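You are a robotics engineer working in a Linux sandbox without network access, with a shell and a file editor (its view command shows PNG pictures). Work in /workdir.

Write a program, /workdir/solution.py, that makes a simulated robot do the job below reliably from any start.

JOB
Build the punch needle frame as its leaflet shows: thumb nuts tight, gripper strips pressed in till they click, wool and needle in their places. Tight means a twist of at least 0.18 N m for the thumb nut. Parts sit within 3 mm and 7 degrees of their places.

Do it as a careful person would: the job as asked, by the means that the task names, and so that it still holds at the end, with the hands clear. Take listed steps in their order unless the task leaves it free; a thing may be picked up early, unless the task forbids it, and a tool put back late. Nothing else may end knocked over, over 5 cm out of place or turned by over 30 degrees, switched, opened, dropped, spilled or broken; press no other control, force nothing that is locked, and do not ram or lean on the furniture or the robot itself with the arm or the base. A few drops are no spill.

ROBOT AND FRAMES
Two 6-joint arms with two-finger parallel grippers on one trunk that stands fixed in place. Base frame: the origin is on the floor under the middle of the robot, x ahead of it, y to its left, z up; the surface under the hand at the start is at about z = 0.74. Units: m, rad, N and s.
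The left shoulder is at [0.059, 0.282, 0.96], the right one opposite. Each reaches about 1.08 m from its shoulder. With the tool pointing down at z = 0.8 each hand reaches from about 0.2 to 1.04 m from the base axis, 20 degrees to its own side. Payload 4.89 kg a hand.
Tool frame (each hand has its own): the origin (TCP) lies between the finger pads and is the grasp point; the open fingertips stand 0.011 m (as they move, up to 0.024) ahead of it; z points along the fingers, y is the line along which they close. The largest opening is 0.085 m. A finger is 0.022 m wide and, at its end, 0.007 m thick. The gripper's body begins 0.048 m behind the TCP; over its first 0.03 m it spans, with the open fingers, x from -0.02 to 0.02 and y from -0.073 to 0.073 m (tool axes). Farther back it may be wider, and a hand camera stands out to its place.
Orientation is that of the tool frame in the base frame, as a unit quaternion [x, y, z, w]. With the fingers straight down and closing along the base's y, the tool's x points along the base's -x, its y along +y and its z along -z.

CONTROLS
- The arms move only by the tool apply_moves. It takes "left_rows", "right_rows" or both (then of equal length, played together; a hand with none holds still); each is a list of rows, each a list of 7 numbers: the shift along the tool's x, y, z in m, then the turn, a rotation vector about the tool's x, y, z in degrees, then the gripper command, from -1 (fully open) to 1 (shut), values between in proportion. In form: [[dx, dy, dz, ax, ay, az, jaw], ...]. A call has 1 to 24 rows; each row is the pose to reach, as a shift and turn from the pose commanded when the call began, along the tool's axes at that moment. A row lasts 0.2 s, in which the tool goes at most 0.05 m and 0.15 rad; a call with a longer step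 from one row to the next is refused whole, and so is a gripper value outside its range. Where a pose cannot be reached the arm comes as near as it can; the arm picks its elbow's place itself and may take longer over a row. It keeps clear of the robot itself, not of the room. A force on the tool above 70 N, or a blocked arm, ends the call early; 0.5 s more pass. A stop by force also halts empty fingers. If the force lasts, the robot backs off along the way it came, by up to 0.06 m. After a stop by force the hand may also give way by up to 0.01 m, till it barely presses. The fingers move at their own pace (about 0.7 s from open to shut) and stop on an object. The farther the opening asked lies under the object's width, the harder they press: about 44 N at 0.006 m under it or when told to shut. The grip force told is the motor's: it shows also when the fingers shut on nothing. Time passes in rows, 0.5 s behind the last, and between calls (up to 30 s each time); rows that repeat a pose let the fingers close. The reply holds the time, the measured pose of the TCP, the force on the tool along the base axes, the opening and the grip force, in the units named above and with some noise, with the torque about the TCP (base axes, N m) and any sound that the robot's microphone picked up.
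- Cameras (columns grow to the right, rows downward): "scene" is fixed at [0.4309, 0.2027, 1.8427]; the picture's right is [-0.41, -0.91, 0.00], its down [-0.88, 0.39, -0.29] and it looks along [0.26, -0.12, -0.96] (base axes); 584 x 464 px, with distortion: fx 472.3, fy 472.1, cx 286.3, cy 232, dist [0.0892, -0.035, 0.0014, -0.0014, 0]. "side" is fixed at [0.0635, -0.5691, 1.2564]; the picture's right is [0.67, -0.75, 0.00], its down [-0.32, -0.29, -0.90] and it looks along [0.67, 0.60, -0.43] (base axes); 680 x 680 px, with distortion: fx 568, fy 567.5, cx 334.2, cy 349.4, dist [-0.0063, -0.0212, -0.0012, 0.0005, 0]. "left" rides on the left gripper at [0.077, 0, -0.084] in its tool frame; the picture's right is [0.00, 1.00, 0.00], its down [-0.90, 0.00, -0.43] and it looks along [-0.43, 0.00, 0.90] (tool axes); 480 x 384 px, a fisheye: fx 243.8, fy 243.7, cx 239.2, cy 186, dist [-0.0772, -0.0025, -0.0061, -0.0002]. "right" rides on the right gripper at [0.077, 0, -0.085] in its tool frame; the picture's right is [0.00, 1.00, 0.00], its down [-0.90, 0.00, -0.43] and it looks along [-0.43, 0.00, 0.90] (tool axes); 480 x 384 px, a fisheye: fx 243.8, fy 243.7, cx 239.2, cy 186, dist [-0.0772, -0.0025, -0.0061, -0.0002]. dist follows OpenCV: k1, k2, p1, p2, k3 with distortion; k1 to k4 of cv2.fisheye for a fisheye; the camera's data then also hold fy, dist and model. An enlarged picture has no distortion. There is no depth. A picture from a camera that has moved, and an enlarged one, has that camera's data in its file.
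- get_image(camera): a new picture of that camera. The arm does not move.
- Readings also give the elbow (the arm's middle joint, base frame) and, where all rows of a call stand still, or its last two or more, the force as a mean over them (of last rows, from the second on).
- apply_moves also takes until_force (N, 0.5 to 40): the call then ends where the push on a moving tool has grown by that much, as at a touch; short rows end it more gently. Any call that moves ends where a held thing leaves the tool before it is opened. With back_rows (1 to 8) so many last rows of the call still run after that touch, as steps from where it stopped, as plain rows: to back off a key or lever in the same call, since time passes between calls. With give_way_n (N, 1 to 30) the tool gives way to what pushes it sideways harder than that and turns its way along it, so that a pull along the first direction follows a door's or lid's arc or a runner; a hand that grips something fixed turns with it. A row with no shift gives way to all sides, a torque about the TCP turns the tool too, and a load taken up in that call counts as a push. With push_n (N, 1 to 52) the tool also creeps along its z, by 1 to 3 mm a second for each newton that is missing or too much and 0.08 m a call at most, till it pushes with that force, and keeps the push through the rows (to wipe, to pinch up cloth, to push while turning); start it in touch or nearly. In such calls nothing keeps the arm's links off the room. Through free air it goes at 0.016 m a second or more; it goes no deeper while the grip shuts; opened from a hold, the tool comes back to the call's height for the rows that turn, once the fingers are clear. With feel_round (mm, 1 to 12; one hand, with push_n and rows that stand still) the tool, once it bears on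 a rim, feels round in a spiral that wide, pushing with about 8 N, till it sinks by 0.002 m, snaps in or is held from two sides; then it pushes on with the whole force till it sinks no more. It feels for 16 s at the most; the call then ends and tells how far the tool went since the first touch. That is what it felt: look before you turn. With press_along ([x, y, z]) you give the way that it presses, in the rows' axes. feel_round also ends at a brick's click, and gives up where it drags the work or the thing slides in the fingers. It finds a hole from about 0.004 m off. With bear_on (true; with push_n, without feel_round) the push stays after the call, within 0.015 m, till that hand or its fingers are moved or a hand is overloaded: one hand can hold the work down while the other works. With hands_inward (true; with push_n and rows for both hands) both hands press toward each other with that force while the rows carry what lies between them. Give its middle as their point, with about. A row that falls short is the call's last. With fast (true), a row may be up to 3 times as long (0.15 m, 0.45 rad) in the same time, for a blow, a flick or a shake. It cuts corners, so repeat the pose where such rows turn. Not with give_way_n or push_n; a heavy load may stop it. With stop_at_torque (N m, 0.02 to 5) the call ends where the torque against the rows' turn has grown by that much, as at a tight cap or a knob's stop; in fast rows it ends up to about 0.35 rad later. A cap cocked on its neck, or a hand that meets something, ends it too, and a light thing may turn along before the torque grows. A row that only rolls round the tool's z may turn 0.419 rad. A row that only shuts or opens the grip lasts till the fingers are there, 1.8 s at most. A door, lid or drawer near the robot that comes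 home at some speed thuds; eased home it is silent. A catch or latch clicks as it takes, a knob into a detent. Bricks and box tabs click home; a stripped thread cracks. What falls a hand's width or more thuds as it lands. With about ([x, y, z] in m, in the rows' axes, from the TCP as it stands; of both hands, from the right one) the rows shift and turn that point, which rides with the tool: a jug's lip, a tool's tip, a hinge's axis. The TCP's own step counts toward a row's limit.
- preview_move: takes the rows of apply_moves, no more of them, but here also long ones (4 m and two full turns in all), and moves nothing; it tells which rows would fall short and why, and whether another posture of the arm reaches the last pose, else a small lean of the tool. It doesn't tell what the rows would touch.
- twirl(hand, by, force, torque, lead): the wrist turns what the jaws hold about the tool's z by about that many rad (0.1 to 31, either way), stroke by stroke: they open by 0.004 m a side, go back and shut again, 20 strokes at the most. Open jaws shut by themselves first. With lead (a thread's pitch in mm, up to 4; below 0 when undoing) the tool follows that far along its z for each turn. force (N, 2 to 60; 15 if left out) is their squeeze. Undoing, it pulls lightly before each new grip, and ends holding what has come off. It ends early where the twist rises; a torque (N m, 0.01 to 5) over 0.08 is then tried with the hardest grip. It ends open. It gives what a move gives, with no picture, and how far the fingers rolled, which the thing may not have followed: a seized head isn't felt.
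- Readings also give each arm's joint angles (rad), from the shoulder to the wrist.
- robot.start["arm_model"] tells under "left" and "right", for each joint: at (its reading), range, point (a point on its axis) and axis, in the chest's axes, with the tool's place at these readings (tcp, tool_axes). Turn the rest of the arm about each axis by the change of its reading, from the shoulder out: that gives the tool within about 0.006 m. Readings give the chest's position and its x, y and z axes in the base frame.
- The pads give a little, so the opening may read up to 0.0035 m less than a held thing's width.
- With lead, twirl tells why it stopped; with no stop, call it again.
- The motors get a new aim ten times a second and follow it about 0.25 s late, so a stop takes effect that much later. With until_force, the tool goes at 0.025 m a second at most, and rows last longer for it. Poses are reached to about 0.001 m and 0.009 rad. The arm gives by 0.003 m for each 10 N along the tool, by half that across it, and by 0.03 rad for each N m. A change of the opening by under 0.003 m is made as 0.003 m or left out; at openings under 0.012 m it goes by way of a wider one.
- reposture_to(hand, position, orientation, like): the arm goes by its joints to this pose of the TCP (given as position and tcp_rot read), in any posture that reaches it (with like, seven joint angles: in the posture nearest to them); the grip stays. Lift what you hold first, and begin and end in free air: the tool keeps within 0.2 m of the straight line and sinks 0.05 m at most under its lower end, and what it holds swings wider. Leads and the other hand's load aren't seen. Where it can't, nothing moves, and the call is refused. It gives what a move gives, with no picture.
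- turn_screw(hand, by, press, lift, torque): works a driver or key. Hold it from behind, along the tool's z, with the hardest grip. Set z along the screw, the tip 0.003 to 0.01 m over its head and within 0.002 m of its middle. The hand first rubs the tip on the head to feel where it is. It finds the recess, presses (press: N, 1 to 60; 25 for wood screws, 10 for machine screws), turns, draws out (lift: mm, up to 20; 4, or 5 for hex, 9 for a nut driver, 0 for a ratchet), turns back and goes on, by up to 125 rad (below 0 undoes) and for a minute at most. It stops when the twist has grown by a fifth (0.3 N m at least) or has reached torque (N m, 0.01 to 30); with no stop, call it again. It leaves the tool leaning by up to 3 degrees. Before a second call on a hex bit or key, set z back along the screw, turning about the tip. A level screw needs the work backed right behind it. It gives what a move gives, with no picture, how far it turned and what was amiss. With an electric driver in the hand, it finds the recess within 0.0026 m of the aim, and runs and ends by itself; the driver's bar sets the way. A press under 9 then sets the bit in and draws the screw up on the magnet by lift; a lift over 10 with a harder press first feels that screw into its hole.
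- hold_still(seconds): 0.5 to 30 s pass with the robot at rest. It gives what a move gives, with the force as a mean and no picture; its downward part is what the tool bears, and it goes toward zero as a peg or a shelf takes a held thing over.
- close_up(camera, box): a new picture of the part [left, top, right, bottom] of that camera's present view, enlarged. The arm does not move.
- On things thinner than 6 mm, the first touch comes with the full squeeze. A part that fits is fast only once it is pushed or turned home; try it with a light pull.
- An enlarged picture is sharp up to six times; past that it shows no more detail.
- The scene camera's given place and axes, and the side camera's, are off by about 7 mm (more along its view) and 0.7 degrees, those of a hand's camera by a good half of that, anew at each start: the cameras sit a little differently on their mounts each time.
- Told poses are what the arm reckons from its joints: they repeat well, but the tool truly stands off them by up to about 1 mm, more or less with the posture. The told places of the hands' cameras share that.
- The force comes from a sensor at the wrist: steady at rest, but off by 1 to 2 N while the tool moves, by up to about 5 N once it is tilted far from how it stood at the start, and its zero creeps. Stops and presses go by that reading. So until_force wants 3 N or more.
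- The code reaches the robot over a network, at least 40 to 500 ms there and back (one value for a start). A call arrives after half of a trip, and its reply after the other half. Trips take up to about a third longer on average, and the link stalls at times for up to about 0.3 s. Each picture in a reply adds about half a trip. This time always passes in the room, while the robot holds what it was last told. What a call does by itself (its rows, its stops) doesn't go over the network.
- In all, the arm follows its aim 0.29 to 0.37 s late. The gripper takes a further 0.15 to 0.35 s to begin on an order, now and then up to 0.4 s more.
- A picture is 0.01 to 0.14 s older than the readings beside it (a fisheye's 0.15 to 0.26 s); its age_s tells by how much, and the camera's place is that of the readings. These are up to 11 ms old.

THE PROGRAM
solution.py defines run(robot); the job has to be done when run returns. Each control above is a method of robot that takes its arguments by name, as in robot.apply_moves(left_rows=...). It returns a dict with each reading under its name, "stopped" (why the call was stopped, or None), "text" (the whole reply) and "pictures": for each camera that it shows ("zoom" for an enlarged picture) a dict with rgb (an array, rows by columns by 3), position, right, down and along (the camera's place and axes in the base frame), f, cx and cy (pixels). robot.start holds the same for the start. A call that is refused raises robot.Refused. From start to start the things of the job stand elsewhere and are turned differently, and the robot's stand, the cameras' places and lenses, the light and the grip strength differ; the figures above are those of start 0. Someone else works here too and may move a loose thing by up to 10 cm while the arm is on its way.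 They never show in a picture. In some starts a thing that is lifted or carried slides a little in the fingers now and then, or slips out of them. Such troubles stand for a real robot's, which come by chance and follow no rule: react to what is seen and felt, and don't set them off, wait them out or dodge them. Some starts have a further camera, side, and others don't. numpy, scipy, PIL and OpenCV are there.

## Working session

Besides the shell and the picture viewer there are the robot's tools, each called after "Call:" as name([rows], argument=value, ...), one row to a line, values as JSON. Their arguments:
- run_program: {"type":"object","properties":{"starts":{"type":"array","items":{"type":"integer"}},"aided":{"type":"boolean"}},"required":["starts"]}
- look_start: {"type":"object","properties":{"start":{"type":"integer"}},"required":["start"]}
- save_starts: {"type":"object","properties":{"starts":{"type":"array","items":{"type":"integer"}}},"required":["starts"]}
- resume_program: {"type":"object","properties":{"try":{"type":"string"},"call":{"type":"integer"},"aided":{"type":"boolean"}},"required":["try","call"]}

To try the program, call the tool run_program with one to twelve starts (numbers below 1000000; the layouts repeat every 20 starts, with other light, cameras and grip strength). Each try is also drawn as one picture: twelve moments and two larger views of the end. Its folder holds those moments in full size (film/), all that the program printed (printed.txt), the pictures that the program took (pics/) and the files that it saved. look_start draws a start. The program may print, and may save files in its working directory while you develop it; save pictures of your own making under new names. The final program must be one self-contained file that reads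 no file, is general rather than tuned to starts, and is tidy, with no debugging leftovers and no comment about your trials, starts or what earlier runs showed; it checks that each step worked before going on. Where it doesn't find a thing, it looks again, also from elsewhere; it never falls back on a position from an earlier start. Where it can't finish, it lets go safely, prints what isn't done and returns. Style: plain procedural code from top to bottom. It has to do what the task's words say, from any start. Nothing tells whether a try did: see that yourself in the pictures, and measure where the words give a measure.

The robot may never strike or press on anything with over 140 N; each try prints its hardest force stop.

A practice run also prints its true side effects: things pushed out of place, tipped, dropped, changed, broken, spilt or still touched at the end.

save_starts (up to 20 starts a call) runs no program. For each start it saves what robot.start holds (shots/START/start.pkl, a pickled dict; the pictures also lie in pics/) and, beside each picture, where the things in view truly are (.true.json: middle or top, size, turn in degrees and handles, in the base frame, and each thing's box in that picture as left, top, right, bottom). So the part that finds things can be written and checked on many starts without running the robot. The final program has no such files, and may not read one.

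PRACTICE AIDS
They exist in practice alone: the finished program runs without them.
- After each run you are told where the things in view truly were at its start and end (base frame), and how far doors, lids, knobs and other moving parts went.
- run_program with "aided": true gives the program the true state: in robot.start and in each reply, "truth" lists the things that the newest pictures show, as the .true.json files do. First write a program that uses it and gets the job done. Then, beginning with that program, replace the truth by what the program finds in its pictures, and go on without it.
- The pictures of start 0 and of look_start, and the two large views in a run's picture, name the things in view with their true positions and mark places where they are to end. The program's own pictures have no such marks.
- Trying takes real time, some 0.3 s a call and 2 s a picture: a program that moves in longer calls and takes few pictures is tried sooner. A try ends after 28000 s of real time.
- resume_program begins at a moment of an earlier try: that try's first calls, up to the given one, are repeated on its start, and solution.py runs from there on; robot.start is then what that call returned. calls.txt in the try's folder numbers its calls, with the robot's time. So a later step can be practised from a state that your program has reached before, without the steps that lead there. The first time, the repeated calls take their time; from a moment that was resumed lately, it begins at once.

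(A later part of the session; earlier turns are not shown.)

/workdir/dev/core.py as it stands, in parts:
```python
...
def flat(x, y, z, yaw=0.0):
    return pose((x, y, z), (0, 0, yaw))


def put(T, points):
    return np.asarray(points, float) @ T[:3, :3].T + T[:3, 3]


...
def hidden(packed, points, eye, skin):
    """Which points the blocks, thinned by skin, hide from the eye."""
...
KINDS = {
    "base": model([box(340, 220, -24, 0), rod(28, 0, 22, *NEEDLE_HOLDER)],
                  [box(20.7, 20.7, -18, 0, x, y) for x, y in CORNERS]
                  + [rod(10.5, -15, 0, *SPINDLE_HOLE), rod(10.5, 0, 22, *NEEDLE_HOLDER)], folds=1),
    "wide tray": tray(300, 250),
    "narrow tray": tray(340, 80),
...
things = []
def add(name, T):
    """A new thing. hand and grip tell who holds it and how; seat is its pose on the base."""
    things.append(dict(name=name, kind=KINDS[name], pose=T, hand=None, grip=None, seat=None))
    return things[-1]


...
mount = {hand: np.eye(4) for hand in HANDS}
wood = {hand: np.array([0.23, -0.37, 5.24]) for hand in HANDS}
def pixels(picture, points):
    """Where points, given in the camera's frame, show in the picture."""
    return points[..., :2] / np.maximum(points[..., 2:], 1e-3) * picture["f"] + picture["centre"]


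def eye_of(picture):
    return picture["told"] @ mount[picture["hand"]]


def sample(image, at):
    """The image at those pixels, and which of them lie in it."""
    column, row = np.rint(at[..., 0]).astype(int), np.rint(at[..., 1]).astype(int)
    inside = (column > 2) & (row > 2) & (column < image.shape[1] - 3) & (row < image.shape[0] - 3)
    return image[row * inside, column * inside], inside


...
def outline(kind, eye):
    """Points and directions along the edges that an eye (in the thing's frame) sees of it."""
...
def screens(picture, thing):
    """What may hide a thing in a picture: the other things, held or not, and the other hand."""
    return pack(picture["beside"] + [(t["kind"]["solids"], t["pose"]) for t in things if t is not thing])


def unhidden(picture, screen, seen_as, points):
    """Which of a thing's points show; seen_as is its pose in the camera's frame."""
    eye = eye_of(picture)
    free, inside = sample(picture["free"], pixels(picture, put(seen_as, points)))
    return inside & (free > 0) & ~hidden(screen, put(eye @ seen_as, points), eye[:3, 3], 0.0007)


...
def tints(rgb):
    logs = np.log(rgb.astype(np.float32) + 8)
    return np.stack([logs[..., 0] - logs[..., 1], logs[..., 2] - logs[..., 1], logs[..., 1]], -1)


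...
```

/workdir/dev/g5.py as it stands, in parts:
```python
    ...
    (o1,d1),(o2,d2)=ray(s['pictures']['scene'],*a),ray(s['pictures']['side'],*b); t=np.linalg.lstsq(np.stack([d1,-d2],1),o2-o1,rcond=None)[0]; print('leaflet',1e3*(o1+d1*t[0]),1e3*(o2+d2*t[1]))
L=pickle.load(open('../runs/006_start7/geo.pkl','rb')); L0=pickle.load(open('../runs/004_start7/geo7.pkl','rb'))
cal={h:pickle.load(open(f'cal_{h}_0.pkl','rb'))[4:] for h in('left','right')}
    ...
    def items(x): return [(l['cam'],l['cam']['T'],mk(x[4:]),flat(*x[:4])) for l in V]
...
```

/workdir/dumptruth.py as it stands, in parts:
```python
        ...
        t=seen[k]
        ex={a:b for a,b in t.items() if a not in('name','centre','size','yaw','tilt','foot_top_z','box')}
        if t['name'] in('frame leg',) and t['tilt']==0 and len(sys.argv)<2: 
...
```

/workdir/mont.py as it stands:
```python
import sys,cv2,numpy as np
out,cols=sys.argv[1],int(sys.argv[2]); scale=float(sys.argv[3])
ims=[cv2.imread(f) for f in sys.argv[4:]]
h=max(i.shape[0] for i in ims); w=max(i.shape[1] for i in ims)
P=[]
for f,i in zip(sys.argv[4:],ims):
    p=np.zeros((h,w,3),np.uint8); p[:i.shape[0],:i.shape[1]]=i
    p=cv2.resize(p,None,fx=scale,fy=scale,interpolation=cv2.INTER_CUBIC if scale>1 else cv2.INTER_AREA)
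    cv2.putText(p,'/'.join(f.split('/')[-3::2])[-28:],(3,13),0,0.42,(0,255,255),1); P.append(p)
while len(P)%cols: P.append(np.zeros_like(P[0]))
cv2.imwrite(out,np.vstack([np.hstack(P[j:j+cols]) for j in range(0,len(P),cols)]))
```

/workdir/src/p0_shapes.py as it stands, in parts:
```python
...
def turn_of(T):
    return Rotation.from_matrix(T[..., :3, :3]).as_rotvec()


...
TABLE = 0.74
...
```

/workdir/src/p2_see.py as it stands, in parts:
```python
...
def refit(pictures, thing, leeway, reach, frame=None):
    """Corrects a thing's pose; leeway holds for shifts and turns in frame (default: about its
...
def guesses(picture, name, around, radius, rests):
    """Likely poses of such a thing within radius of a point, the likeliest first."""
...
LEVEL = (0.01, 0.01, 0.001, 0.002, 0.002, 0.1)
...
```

Call:
run_program(starts=[22,27,29,30,32,34,37])

```text
start 22: the program ran to its end; ended at 76 s after 35 calls; force stops 0; side effects: none; picture: runs/008_start22/film.png
truly, at the start (base frame, m): frame base middle [0.749, 0.208, 0.763], turned -93.0 degrees; frame leg middle [0.574, -0.195, 0.813], turned -90.0 degrees; frame leg middle [0.646, -0.195, 0.813], turned -90.0 degrees; frame leg middle [0.718, -0.195, 0.813], turned -90.0 degrees; frame leg middle [0.79, -0.195, 0.813], turned -90.0 degrees; long rail middle [0.708, 0.662, 0.756], turned -12.0 degrees; long rail middle [0.696, 0.605, 0.756], turned -12.0 degrees; short rail middle [0.684, 0.548, 0.756], turned -12.0 degrees; short rail middle [0.697, 0.484, 0.756], turned -15.0 degrees; wool spindle middle [0.782, -0.095, 0.791], turned -90.0 degrees; rug wool cake middle [0.551, 0.092, 0.767], turned -87.0 degrees; rug needle middle [0.782, -0.14, 0.809], turned -90.0 degrees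; thumb nut middle [0.548, 0.345, 0.754], turned 141.0 degrees; thumb nut middle [0.539, 0.288, 0.754], turned -87.0 degrees; thumb nut middle [0.534, 0.245, 0.754], turned -166.0 degrees; thumb nut middle [0.546, 0.172, 0.754], turned -87.0 degrees
truly, at the end (base frame, m): frame base middle [0.749, 0.208, 0.763], turned -93.0 degrees; frame leg middle [0.574, -0.195, 0.813], turned -90.0 degrees; frame leg middle [0.646, -0.195, 0.813], turned -90.0 degrees; frame leg middle [0.718, -0.195, 0.813], turned -90.0 degrees; frame leg middle [0.79, -0.195, 0.813], turned -90.0 degrees; long rail middle [0.708, 0.662, 0.756], turned -12.0 degrees; long rail middle [0.696, 0.605, 0.756], turned -12.0 degrees; short rail middle [0.684, 0.548, 0.756], turned -12.0 degrees; short rail middle [0.697, 0.484, 0.756], turned -15.0 degrees; wool spindle middle [0.782, -0.095, 0.791], turned -90.0 degrees; rug wool cake middle [0.551, 0.092, 0.767], turned -87.0 degrees; rug needle middle [0.782, -0.14, 0.809], turned -90.0 degrees; thumb nut middle [0.548, 0.345, 0.754], turned 141.0 degrees; thumb nut middle [0.539, 0.288, 0.754], turned -87.0 degrees; thumb nut middle [0.534, 0.245, 0.754], turned -166.0 degrees; thumb nut middle [0.546, 0.172, 0.754], turned -87.0 degrees
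base [0.7507 0.2128 0.7655] 0.99384993 11.356371402740479
left [-0.9  0.7 -0.3] [ 5.1 -7.2  0.6] [0.7493 0.2084 0.7651] [ 8.0000e-04 -1.0000e-04 -1.6276e+00] [ 0.24 -0.38  5.27]
right [ 0.8 -0.6 -2.5] [ 6.6 -5.9  4.2] [0.7494 0.2076 0.7647] [ 8.000e-04 -1.000e-04 -1.632e+00] [ 0.29 -0.4   5.18]

start 27: the program ran to its end; ended at 84 s after 35 calls; force stops 0; side effects: none; picture: runs/008_start27/film.png
truly, at the start (base frame, m): frame base middle [0.629, 0.114, 0.763], turned -91.0 degrees; frame leg middle [0.501, -0.291, 0.813], turned -91.0 degrees; frame leg middle [0.573, -0.292, 0.813], turned -91.0 degrees; frame leg middle [0.645, -0.293, 0.813], turned -91.0 degrees; frame leg middle [0.717, -0.294, 0.813], turned -91.0 degrees; long rail middle [0.592, 0.565, 0.756], turned 5.0 degrees; long rail middle [0.597, 0.507, 0.756], turned 5.0 degrees; short rail middle [0.602, 0.449, 0.756], turned 5.0 degrees; short rail middle [0.608, 0.392, 0.756], turned 5.0 degrees; wool spindle middle [0.71, -0.193, 0.791], turned -91.0 degrees; rug wool cake middle [0.46, -0.01, 0.767], turned -90.0 degrees; rug needle middle [0.71, -0.238, 0.809], turned -91.0 degrees; thumb nut middle [0.473, 0.235, 0.754], turned 166.0 degrees; thumb nut middle [0.47, 0.179, 0.754], turned 17.0 degrees; thumb nut middle [0.46, 0.129, 0.754], turned -90.0 degrees; thumb nut middle [0.461, 0.054, 0.754], turned -145.0 degrees
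truly, at the end (base frame, m): frame base middle [0.629, 0.114, 0.763], turned -91.0 degrees; frame leg middle [0.501, -0.291, 0.813], turned -91.0 degrees; frame leg middle [0.573, -0.292, 0.813], turned -91.0 degrees; frame leg middle [0.645, -0.293, 0.813], turned -91.0 degrees; frame leg middle [0.717, -0.294, 0.813], turned -91.0 degrees; long rail middle [0.592, 0.565, 0.756], turned 5.0 degrees; long rail middle [0.597, 0.507, 0.756], turned 5.0 degrees; short rail middle [0.602, 0.449, 0.756], turned 5.0 degrees; short rail middle [0.608, 0.392, 0.756], turned 5.0 degrees; wool spindle middle [0.71, -0.193, 0.791], turned -91.0 degrees; rug wool cake middle [0.46, -0.01, 0.767], turned -90.0 degrees; rug needle middle [0.71, -0.238, 0.809], turned -91.0 degrees; thumb nut middle [0.473, 0.235, 0.754], turned 166.0 degrees; thumb nut middle [0.47, 0.179, 0.754], turned 17.0 degrees; thumb nut middle [0.46, 0.129, 0.754], turned -90.0 degrees; thumb nut middle [0.461, 0.054, 0.754], turned -145.0 degrees
base [0.6317 0.105  0.7636] 0.9956204 13.371601581573486
left [ 5.9 -1.4 -0.9] [0.1 5.  1.7] [0.6302 0.1141 0.7636] [-3.0000e-04 -2.0000e-04 -1.5812e+00] [ 0.24 -0.35  5.08]
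right [-5.1 -2.3 -2.7] [ 1.5 -1.3  0. ] [0.6303 0.1139 0.7643] [-3.0000e-04 -2.0000e-04 -1.5812e+00] [ 0.31 -0.38  5.01]

start 29: the program ran to its end; ended at 81 s after 35 calls; force stops 0; side effects: none; picture: runs/008_start29/film.png
truly, at the start (base frame, m): frame base middle [0.782, 0.21, 0.763], turned -90.0 degrees; frame leg middle [0.651, -0.223, 0.813], turned -82.0 degrees; frame leg middle [0.722, -0.213, 0.813], turned -82.0 degrees; frame leg middle [0.793, -0.203, 0.813], turned -82.0 degrees; frame leg middle [0.865, -0.193, 0.813], turned -82.0 degrees; long rail middle [0.743, 0.62, 0.756], turned -4.0 degrees; long rail middle [0.74, 0.562, 0.756], turned -4.0 degrees; short rail middle [0.736, 0.504, 0.756], turned -4.0 degrees; short rail middle [0.732, 0.447, 0.756], turned -4.0 degrees; wool spindle middle [0.843, -0.095, 0.791], turned -82.0 degrees; rug wool cake middle [0.616, 0.079, 0.767], turned -36.0 degrees; rug needle middle [0.849, -0.14, 0.809], turned -82.0 degrees; thumb nut middle [0.611, 0.334, 0.754], turned -3.0 degrees; thumb nut middle [0.6, 0.244, 0.754], turned -149.0 degrees; thumb nut middle [0.553, 0.312, 0.748], turned 71.0 degrees; thumb nut middle [0.615, 0.154, 0.754], turned 24.0 degrees
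truly, at the end (base frame, m): frame base middle [0.782, 0.21, 0.763], turned -90.0 degrees; frame leg middle [0.651, -0.223, 0.813], turned -82.0 degrees; frame leg middle [0.722, -0.213, 0.813], turned -82.0 degrees; frame leg middle [0.793, -0.203, 0.813], turned -82.0 degrees; frame leg middle [0.865, -0.193, 0.813], turned -82.0 degrees; long rail middle [0.743, 0.62, 0.756], turned -4.0 degrees; long rail middle [0.74, 0.562, 0.756], turned -4.0 degrees; short rail middle [0.736, 0.504, 0.756], turned -4.0 degrees; short rail middle [0.732, 0.447, 0.756], turned -4.0 degrees; wool spindle middle [0.843, -0.095, 0.791], turned -82.0 degrees; rug wool cake middle [0.616, 0.079, 0.767], turned -36.0 degrees; rug needle middle [0.849, -0.14, 0.809], turned -82.0 degrees; thumb nut middle [0.611, 0.334, 0.754], turned -3.0 degrees; thumb nut middle [0.6, 0.244, 0.754], turned -149.0 degrees; thumb nut middle [0.553, 0.312, 0.748], turned 71.0 degrees; thumb nut middle [0.615, 0.154, 0.754], turned 24.0 degrees
base [0.777  0.2097 0.7647] 0.97077507 11.68824052810669
left [ 0.3 -0.7  2.8] [-6.5  0.1  6.3] [0.7809 0.2111 0.7645] [ 2.0000e-04  0.0000e+00 -1.5722e+00] [ 0.23 -0.42  5.14]
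right [-0.7  0.6  6.9] [ 5.7  1.3 -2.1] [0.7816 0.2101 0.7643] [ 2.0000e-04  0.0000e+00 -1.5714e+00] [ 0.25 -0.43  4.91]

start 30: the program crashed; ended at 14 s after 6 calls; force stops 0; side effects: none; picture: runs/008_start30/film.png
truly, at the start (base frame, m): frame base middle [0.795, 0.103, 0.763], turned -89.0 degrees; frame leg middle [0.624, -0.295, 0.813], turned -90.0 degrees; frame leg middle [0.696, -0.295, 0.813], turned -90.0 degrees; frame leg middle [0.768, -0.295, 0.813], turned -90.0 degrees; frame leg middle [0.84, -0.295, 0.813], turned -90.0 degrees; long rail middle [0.76, 0.522, 0.756], turned 1.0 degrees; long rail middle [0.761, 0.464, 0.756], turned 1.0 degrees; short rail middle [0.761, 0.406, 0.756], turned 1.0 degrees; short rail middle [0.762, 0.348, 0.756], turned 1.0 degrees; wool spindle middle [0.832, -0.195, 0.791], turned -90.0 degrees; rug wool cake middle [0.6, 0.002, 0.767], turned -93.0 degrees; rug needle middle [0.832, -0.24, 0.809], turned -90.0 degrees; thumb nut middle [0.612, 0.257, 0.754], turned -93.0 degrees; thumb nut middle [0.609, 0.199, 0.754], turned -93.0 degrees; thumb nut middle [0.606, 0.141, 0.754], turned -93.0 degrees; thumb nut middle [0.603, 0.083, 0.754], turned -93.0 degrees
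truly, at the end (base frame, m): frame base middle [0.795, 0.103, 0.763], turned -89.0 degrees; frame leg middle [0.624, -0.295, 0.813], turned -90.0 degrees; frame leg middle [0.696, -0.295, 0.813], turned -90.0 degrees; frame leg middle [0.768, -0.295, 0.813], turned -90.0 degrees; frame leg middle [0.84, -0.295, 0.813], turned -90.0 degrees; long rail middle [0.76, 0.522, 0.756], turned 1.0 degrees; long rail middle [0.761, 0.464, 0.756], turned 1.0 degrees; short rail middle [0.761, 0.406, 0.756], turned 1.0 degrees; short rail middle [0.762, 0.348, 0.756], turned 1.0 degrees; wool spindle middle [0.832, -0.195, 0.791], turned -90.0 degrees; rug wool cake middle [0.6, 0.002, 0.767], turned -93.0 degrees; rug needle middle [0.832, -0.24, 0.809], turned -90.0 degrees; thumb nut middle [0.612, 0.257, 0.754], turned -93.0 degrees; thumb nut middle [0.609, 0.199, 0.754], turned -93.0 degrees; thumb nut middle [0.606, 0.141, 0.754], turned -93.0 degrees; thumb nut middle [0.603, 0.083, 0.754], turned -93.0 degrees
Traceback (most recent call last):
  File "solution.py", line 791, in run
    t=time.time(); base=spot(p,'base',[0.72,0.1,TABLE],0.2,1)[0]; print('base',base['pose'][:3,3].round(4),base['score'],time.time()-t)
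                        ~~~~~~~~~~~~~~~~~~~~~~~~~~~~~~~~~~~~~^^^
IndexError: list index out of range

start 32: the program ran to its end; ended at 78 s after 36 calls; force stops 0; side effects: none; picture: runs/008_start32/film.png
truly, at the start (base frame, m): frame base middle [0.801, 0.206, 0.763], turned -88.0 degrees; frame leg middle [0.607, -0.198, 0.813], turned -91.0 degrees; frame leg middle [0.679, -0.199, 0.813], turned -91.0 degrees; frame leg middle [0.751, -0.2, 0.813], turned -91.0 degrees; frame leg middle [0.823, -0.201, 0.813], turned -91.0 degrees; long rail middle [0.725, 0.618, 0.756], turned 2.0 degrees; long rail middle [0.728, 0.56, 0.756], turned 2.0 degrees; short rail middle [0.73, 0.502, 0.756], turned 2.0 degrees; short rail middle [0.733, 0.445, 0.756], turned 2.0 degrees; wool spindle middle [0.817, -0.101, 0.791], turned -91.0 degrees; rug wool cake middle [0.61, 0.09, 0.767], turned -90.0 degrees; rug needle middle [0.816, -0.146, 0.809], turned -91.0 degrees; thumb nut middle [0.61, 0.345, 0.754], turned -90.0 degrees; thumb nut middle [0.624, 0.302, 0.754], turned -8.0 degrees; thumb nut middle [0.593, 0.186, 0.754], turned -156.0 degrees; thumb nut middle [0.553, 0.326, 0.748], turned -129.0 degrees
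truly, at the end (base frame, m): frame base middle [0.801, 0.206, 0.763], turned -88.0 degrees; frame leg middle [0.607, -0.198, 0.813], turned -91.0 degrees; frame leg middle [0.679, -0.199, 0.813], turned -91.0 degrees; frame leg middle [0.751, -0.2, 0.813], turned -91.0 degrees; frame leg middle [0.823, -0.201, 0.813], turned -91.0 degrees; long rail middle [0.725, 0.618, 0.756], turned 2.0 degrees; long rail middle [0.728, 0.56, 0.756], turned 2.0 degrees; short rail middle [0.73, 0.502, 0.756], turned 2.0 degrees; short rail middle [0.733, 0.445, 0.756], turned 2.0 degrees; wool spindle middle [0.817, -0.101, 0.791], turned -91.0 degrees; rug wool cake middle [0.61, 0.09, 0.767], turned -90.0 degrees; rug needle middle [0.816, -0.146, 0.809], turned -91.0 degrees; thumb nut middle [0.61, 0.345, 0.754], turned -90.0 degrees; thumb nut middle [0.624, 0.302, 0.754], turned -8.0 degrees; thumb nut middle [0.593, 0.186, 0.754], turned -156.0 degrees; thumb nut middle [0.553, 0.326, 0.748], turned -129.0 degrees
base [0.8067 0.2045 0.7649] 0.8051294 14.646203994750977
left [ 0.6  1.6 -1. ] [12.5 -0.6  3.1] [0.8016 0.2054 0.765 ] [ 7.0000e-04 -1.0000e-04 -1.5351e+00] [ 0.24 -0.39  5.21]
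right [-2.5  0.3 -9.9] [1.1 9.1 1.6] [0.8009 0.2063 0.7648] [ 7.0000e-04 -1.0000e-04 -1.5342e+00] [ 0.28 -0.44  5.08]

start 34: the program ran to its end; ended at 93 s after 36 calls; force stops 0; side effects: none; picture: runs/008_start34/film.png
truly, at the start (base frame, m): frame base middle [0.856, 0.161, 0.763], turned -91.0 degrees; frame leg middle [0.674, -0.284, 0.813], turned -80.0 degrees; frame leg middle [0.745, -0.272, 0.813], turned -80.0 degrees; frame leg middle [0.816, -0.259, 0.813], turned -80.0 degrees; frame leg middle [0.886, -0.247, 0.813], turned -80.0 degrees; long rail middle [0.746, 0.59, 0.756], turned 1.0 degrees; long rail middle [0.747, 0.532, 0.756], turned 1.0 degrees; short rail middle [0.748, 0.474, 0.756], turned 1.0 degrees; short rail middle [0.749, 0.416, 0.756], turned 1.0 degrees; wool spindle middle [0.862, -0.15, 0.791], turned -80.0 degrees; rug wool cake middle [0.665, 0.038, 0.767], turned -92.0 degrees; rug needle middle [0.869, -0.194, 0.809], turned -80.0 degrees; thumb nut middle [0.618, 0.295, 0.748], turned 72.0 degrees; thumb nut middle [0.673, 0.235, 0.754], turned -92.0 degrees; thumb nut middle [0.671, 0.177, 0.754], turned -92.0 degrees; thumb nut middle [0.669, 0.119, 0.754], turned -92.0 degrees
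truly, at the end (base frame, m): frame base middle [0.856, 0.161, 0.763], turned -91.0 degrees; frame leg middle [0.674, -0.284, 0.813], turned -80.0 degrees; frame leg middle [0.745, -0.272, 0.813], turned -80.0 degrees; frame leg middle [0.816, -0.259, 0.813], turned -80.0 degrees; frame leg middle [0.886, -0.247, 0.813], turned -80.0 degrees; long rail middle [0.746, 0.59, 0.756], turned 1.0 degrees; long rail middle [0.747, 0.532, 0.756], turned 1.0 degrees; short rail middle [0.748, 0.474, 0.756], turned 1.0 degrees; short rail middle [0.749, 0.416, 0.756], turned 1.0 degrees; wool spindle middle [0.862, -0.15, 0.791], turned -80.0 degrees; rug wool cake middle [0.665, 0.038, 0.767], turned -92.0 degrees; rug needle middle [0.869, -0.194, 0.809], turned -80.0 degrees; thumb nut middle [0.618, 0.295, 0.748], turned 72.0 degrees; thumb nut middle [0.673, 0.235, 0.754], turned -92.0 degrees; thumb nut middle [0.671, 0.177, 0.754], turned -92.0 degrees; thumb nut middle [0.669, 0.119, 0.754], turned -92.0 degrees
base [0.8601 0.1582 0.7645] 0.6960231 14.450118064880371
left [ 2.3 -2.4  4.5] [ 4.2 -4.4  3.2] [0.8556 0.1601 0.7653] [ 1.0000e-04 -1.0000e-04 -1.5847e+00] [ 0.28 -0.43  5.08]
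right [ 1.4  0.5 -2.5] [ 5.  -3.3  1.7] [0.8551 0.1612 0.7651] [ 1.0000e-04 -1.0000e-04 -1.5808e+00] [ 0.28 -0.43  5.05]

start 37: the program ran to its end; ended at 85 s after 35 calls; force stops 0; side effects: none; picture: runs/008_start37/film.png
truly, at the start (base frame, m): frame base middle [0.638, 0.158, 0.763], turned -89.0 degrees; frame leg middle [0.465, -0.249, 0.813], turned -89.0 degrees; frame leg middle [0.537, -0.248, 0.813], turned -89.0 degrees; frame leg middle [0.609, -0.246, 0.813], turned -89.0 degrees; frame leg middle [0.681, -0.245, 0.813], turned -89.0 degrees; long rail middle [0.59, 0.611, 0.756], turned -12.0 degrees; long rail middle [0.578, 0.555, 0.756], turned -12.0 degrees; short rail middle [0.486, 0.507, 0.756], turned 167.0 degrees; short rail middle [0.553, 0.442, 0.756], turned -12.0 degrees; wool spindle middle [0.671, -0.145, 0.791], turned -89.0 degrees; rug wool cake middle [0.455, 0.032, 0.767], turned -88.0 degrees; rug needle middle [0.672, -0.19, 0.809], turned -89.0 degrees; thumb nut middle [0.446, 0.287, 0.754], turned -88.0 degrees; thumb nut middle [0.448, 0.229, 0.754], turned -88.0 degrees; thumb nut middle [0.45, 0.171, 0.754], turned -88.0 degrees; thumb nut middle [0.452, 0.113, 0.754], turned -88.0 degrees
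truly, at the end (base frame, m): frame base middle [0.638, 0.158, 0.763], turned -89.0 degrees; frame leg middle [0.465, -0.249, 0.813], turned -89.0 degrees; frame leg middle [0.537, -0.248, 0.813], turned -89.0 degrees; frame leg middle [0.609, -0.246, 0.813], turned -89.0 degrees; frame leg middle [0.681, -0.245, 0.813], turned -89.0 degrees; long rail middle [0.59, 0.611, 0.756], turned -12.0 degrees; long rail middle [0.578, 0.555, 0.756], turned -12.0 degrees; short rail middle [0.486, 0.507, 0.756], turned 167.0 degrees; short rail middle [0.553, 0.442, 0.756], turned -12.0 degrees; wool spindle middle [0.671, -0.145, 0.791], turned -89.0 degrees; rug wool cake middle [0.455, 0.032, 0.767], turned -88.0 degrees; rug needle middle [0.672, -0.19, 0.809], turned -89.0 degrees; thumb nut middle [0.446, 0.287, 0.754], turned -88.0 degrees; thumb nut middle [0.448, 0.229, 0.754], turned -88.0 degrees; thumb nut middle [0.45, 0.171, 0.754], turned -88.0 degrees; thumb nut middle [0.452, 0.113, 0.754], turned -88.0 degrees
base [0.631  0.1625 0.7654] 0.9881794 10.338393449783325
left [-0.5  3.5  1.9] [-6.  -5.3 -7.3] [0.6373 0.1579 0.7655] [ 2.0000e-04  4.0000e-04 -1.5494e+00] [ 0.22 -0.4   4.98]
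right [ 1.   0.4 -1.8] [-4.8  2.4  5.1] [0.6372 0.1579 0.7649] [ 2.0000e-04  4.0000e-04 -1.5486e+00] [ 0.22 -0.42  5.1 ]
```

```bash
cd /workdir; python3 mont.py pics/a.png 5 0.75 runs/008_start30/pics/*zoom.png runs/008_start34/pics/*zoom.png; ls runs/008_start34/pics/*zoom.png | wc -l
```

```text
15
```

View /workdir/pics/a.png

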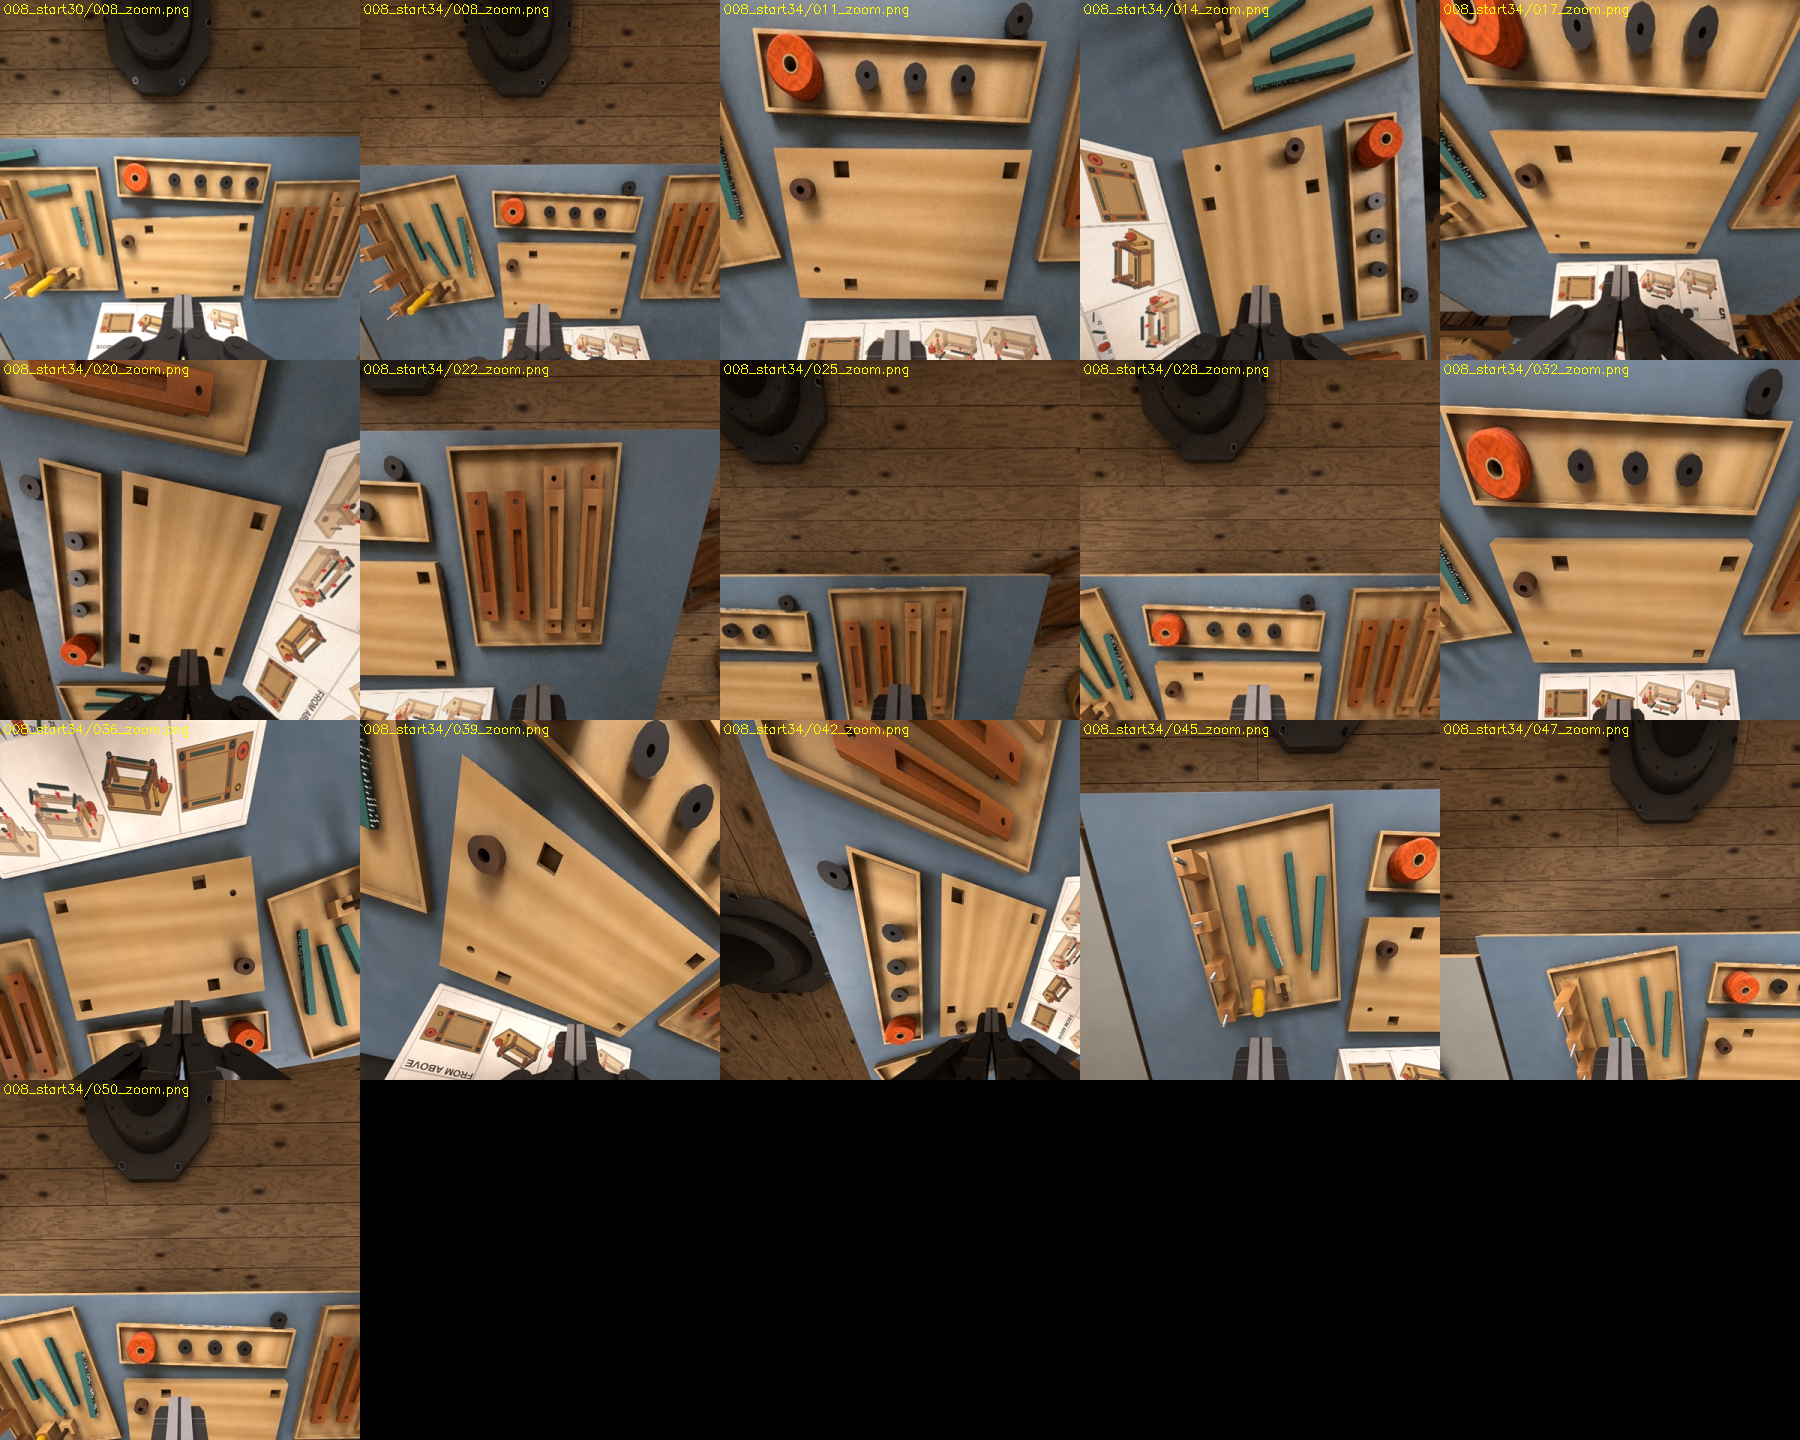

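```bash
cd /workdir/dev; cat > util.py <<'E'
import pickle,json,glob,time,sys
sys.path.insert(0,'/workdir/dev')
from core import *
import core
np.set_printoptions(precision=3,suppress=True,linewidth=190)
def load(d):
    D=pickle.load(open(d+'/geo.pkl','rb')); mount.update(D['mount']); wood.update(D['wood']); things.clear()
    for p in D['LOG']: p.update(maps={},smooth=cv2.GaussianBlur(p['rgb'].astype(np.float32),(0,0),.7))
    return D
def truth(k):
    out={}
    for f in glob.glob(f'/workdir/shots/{k%20}/pics/*.true.json'):
        d=json.load(open(f))
        for t in (d if isinstance(d,list) else d['things']): out[(t['name'],tuple(t['centre']))]=t
    N={'frame base':'base','frame leg':'leg','wool spindle':'spindle','rug wool cake':'wool','rug needle':'needle','thumb nut':'nut'}
    R=[]
    for t in out.values():
        n=N.get(t['name'],t['name']); R.append((n,flat(*t['centre'][:2],0.764 if n=='base' else t['foot_top_z'][0],np.radians(t['yaw']))))
    return R
def draw(p,ts,sc=1):
    im=cv2.resize(p['rgb'],None,fx=sc,fy=sc,interpolation=cv2.INTER_CUBIC).copy(); im[cv2.resize(p['free'],None,fx=sc,fy=sc,interpolation=0)==0]//=2
    for t in ts:
        S=inv(eye_of(p))@t['pose']; e=outline(t['kind'],inv(S)[:3,3])[:,:3]
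        if things: e=e[unhidden(p,screens(p,t),S,e)]
        for u,v in (pixels(p,put(S,e))+.5)*sc-.5:
            if abs(u)+abs(v)<1e4: cv2.circle(im,(int(u*16),int(v*16)),7,(0,255,0),-1,cv2.LINE_AA,4)
    return im
def sheet(ims,cols,name='/workdir/pics/a.png'):
    ims=list(ims)
    while len(ims)%cols: ims.append(ims[0]*0)
    cv2.imwrite(name,np.vstack([np.hstack(ims[i:i+cols]) for i in range(0,len(ims),cols)])[:,:,::-1])
E
cat > t2.py <<'E'
from util import *
S={}
for d in sorted(glob.glob('../runs/00[78]_start*')):
    D=load(d); k=int(d.split('start')[1])
    for n,T in truth(k): add(n,T)
    line=[]
    for p in D['LOG']:
        for t in things:
            kind=t['kind']; sa=inv(eye_of(p))@t['pose']
            skin=kind['skin'][~hidden(kind['own'],kind['skin'],inv(sa)[:3,3],3e-4)]; skin=skin[unhidden(p,screens(p,t),sa,skin)]
            if len(skin)<10: continue
            m=np.median(tints(sample(p['smooth'],pixels(p,put(sa,skin)))[0]),0)
            if t['name']=='base' and k in(30,34): print(k,p['hand'],p['tag'],m)
            if k!=30: S.setdefault(t['name'],[]).append(m-wood[p['hand']])
for n,v in S.items(): v=np.array(v); print(n,len(v),np.median(v,0),np.percentile(v,3,0),np.percentile(v,97,0),KINDS[n]['tint'])
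E
python3 t2.py
```

```text
30 left base [ 0.235 -0.387  5.24 ]
34 left base [ 0.28  -0.436  5.059]
34 left cal [ 0.282 -0.435  5.064]
34 left cal [ 0.279 -0.42   5.006]
34 left cal [ 0.282 -0.439  5.078]
34 left cal [ 0.277 -0.417  5.033]
34 left sweep [ 0.279 -0.424  5.068]
34 left sweep [ 0.281 -0.44   5.002]
34 left sweep [ 0.28  -0.431  5.074]
34 right cal [ 0.275 -0.435  5.036]
34 right cal [ 0.273 -0.417  5.08 ]
34 right cal [ 0.272 -0.424  5.092]
34 right cal [ 0.272 -0.424  5.117]
34 right sweep [ 0.269 -0.41   5.068]
34 right sweep [ 0.272 -0.413  5.117]
34 right sweep [ 0.273 -0.429  5.097]
base 105 [-0.001  0.004 -0.016] [-0.03  -0.009 -0.154] [0.015 0.035 0.132] [0 0 0]
leg 90 [ 0.127 -0.115 -0.371] [ 0.075 -0.217 -0.724] [ 0.203 -0.077  0.035] [ 0.13 -0.14 -0.18]
short rail 132 [ 0.331 -0.379 -1.115] [ 0.148 -0.527 -1.475] [ 0.392 -0.015 -0.647] [ 0.36 -0.28 -0.74]
spindle 49 [ 0.079 -0.015 -0.75 ] [ 0.015 -0.057 -1.176] [ 0.114  0.055 -0.052] [ 0.15  0.   -1.  ]
wool 89 [ 0.588 -0.267 -0.647] [ 0.47  -0.368 -0.88 ] [ 0.641 -0.15  -0.4  ] [ 0.6  -0.4  -0.55]
needle 34 [ 0.086 -0.229 -0.299] [ 0.008 -0.935 -0.869] [ 0.146 -0.118  0.159] [ 0.05 -1.5   0.  ]
nut 332 [-0.042  0.134 -0.922] [-0.193  0.046 -1.333] [ 0.042  0.385 -0.545] [-0.08  0.24 -0.95]
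long rail 18 [ 0.137 -0.088 -0.43 ] [ 0.106 -0.119 -0.584] [ 0.19   0.014 -0.289] [ 0.13 -0.08 -0.38]
```

```bash
cd /workdir/dev; cat > t3.py <<'E'
from util import *
D=load('../runs/008_start30'); p=D['LOG'][0]
G=guesses(p,'base',np.array([0.72,0.1,TABLE]),0.2,KINDS['base']['rests'][:1])
ims=[]
for T in G[:4]:
    t=dict(name='base',kind=KINDS['base'],pose=T); a=draw(p,[t]); s=refit([p],t,LEVEL,0.005); print(T[:3,3],turn_of(T)[2],t['pose'][:3,3],s); ims.append(a)
print(list(p['maps'])); m=list(p['maps'].values())[0]
ims.append(cv2.resize((m[1][...,[0,4,2]]*255).astype(np.uint8),(480,480),interpolation=0))
sheet(ims,3)
E
python3 t3.py
```

```text
[0.79  0.104 0.764] -1.5486724348682082 [0.792 0.108 0.764] 0.4424561
[0.796 0.104 0.764] 1.592920218721585 [0.793 0.099 0.764] 0.41624528
[0.79  0.164 0.764] 1.592920218721585 [0.791 0.168 0.763] 0.36743802
[0.796 0.08  0.764] -1.5486724348682082 [0.794 0.078 0.764] 0.31789285
[0.7000000000000001]
```

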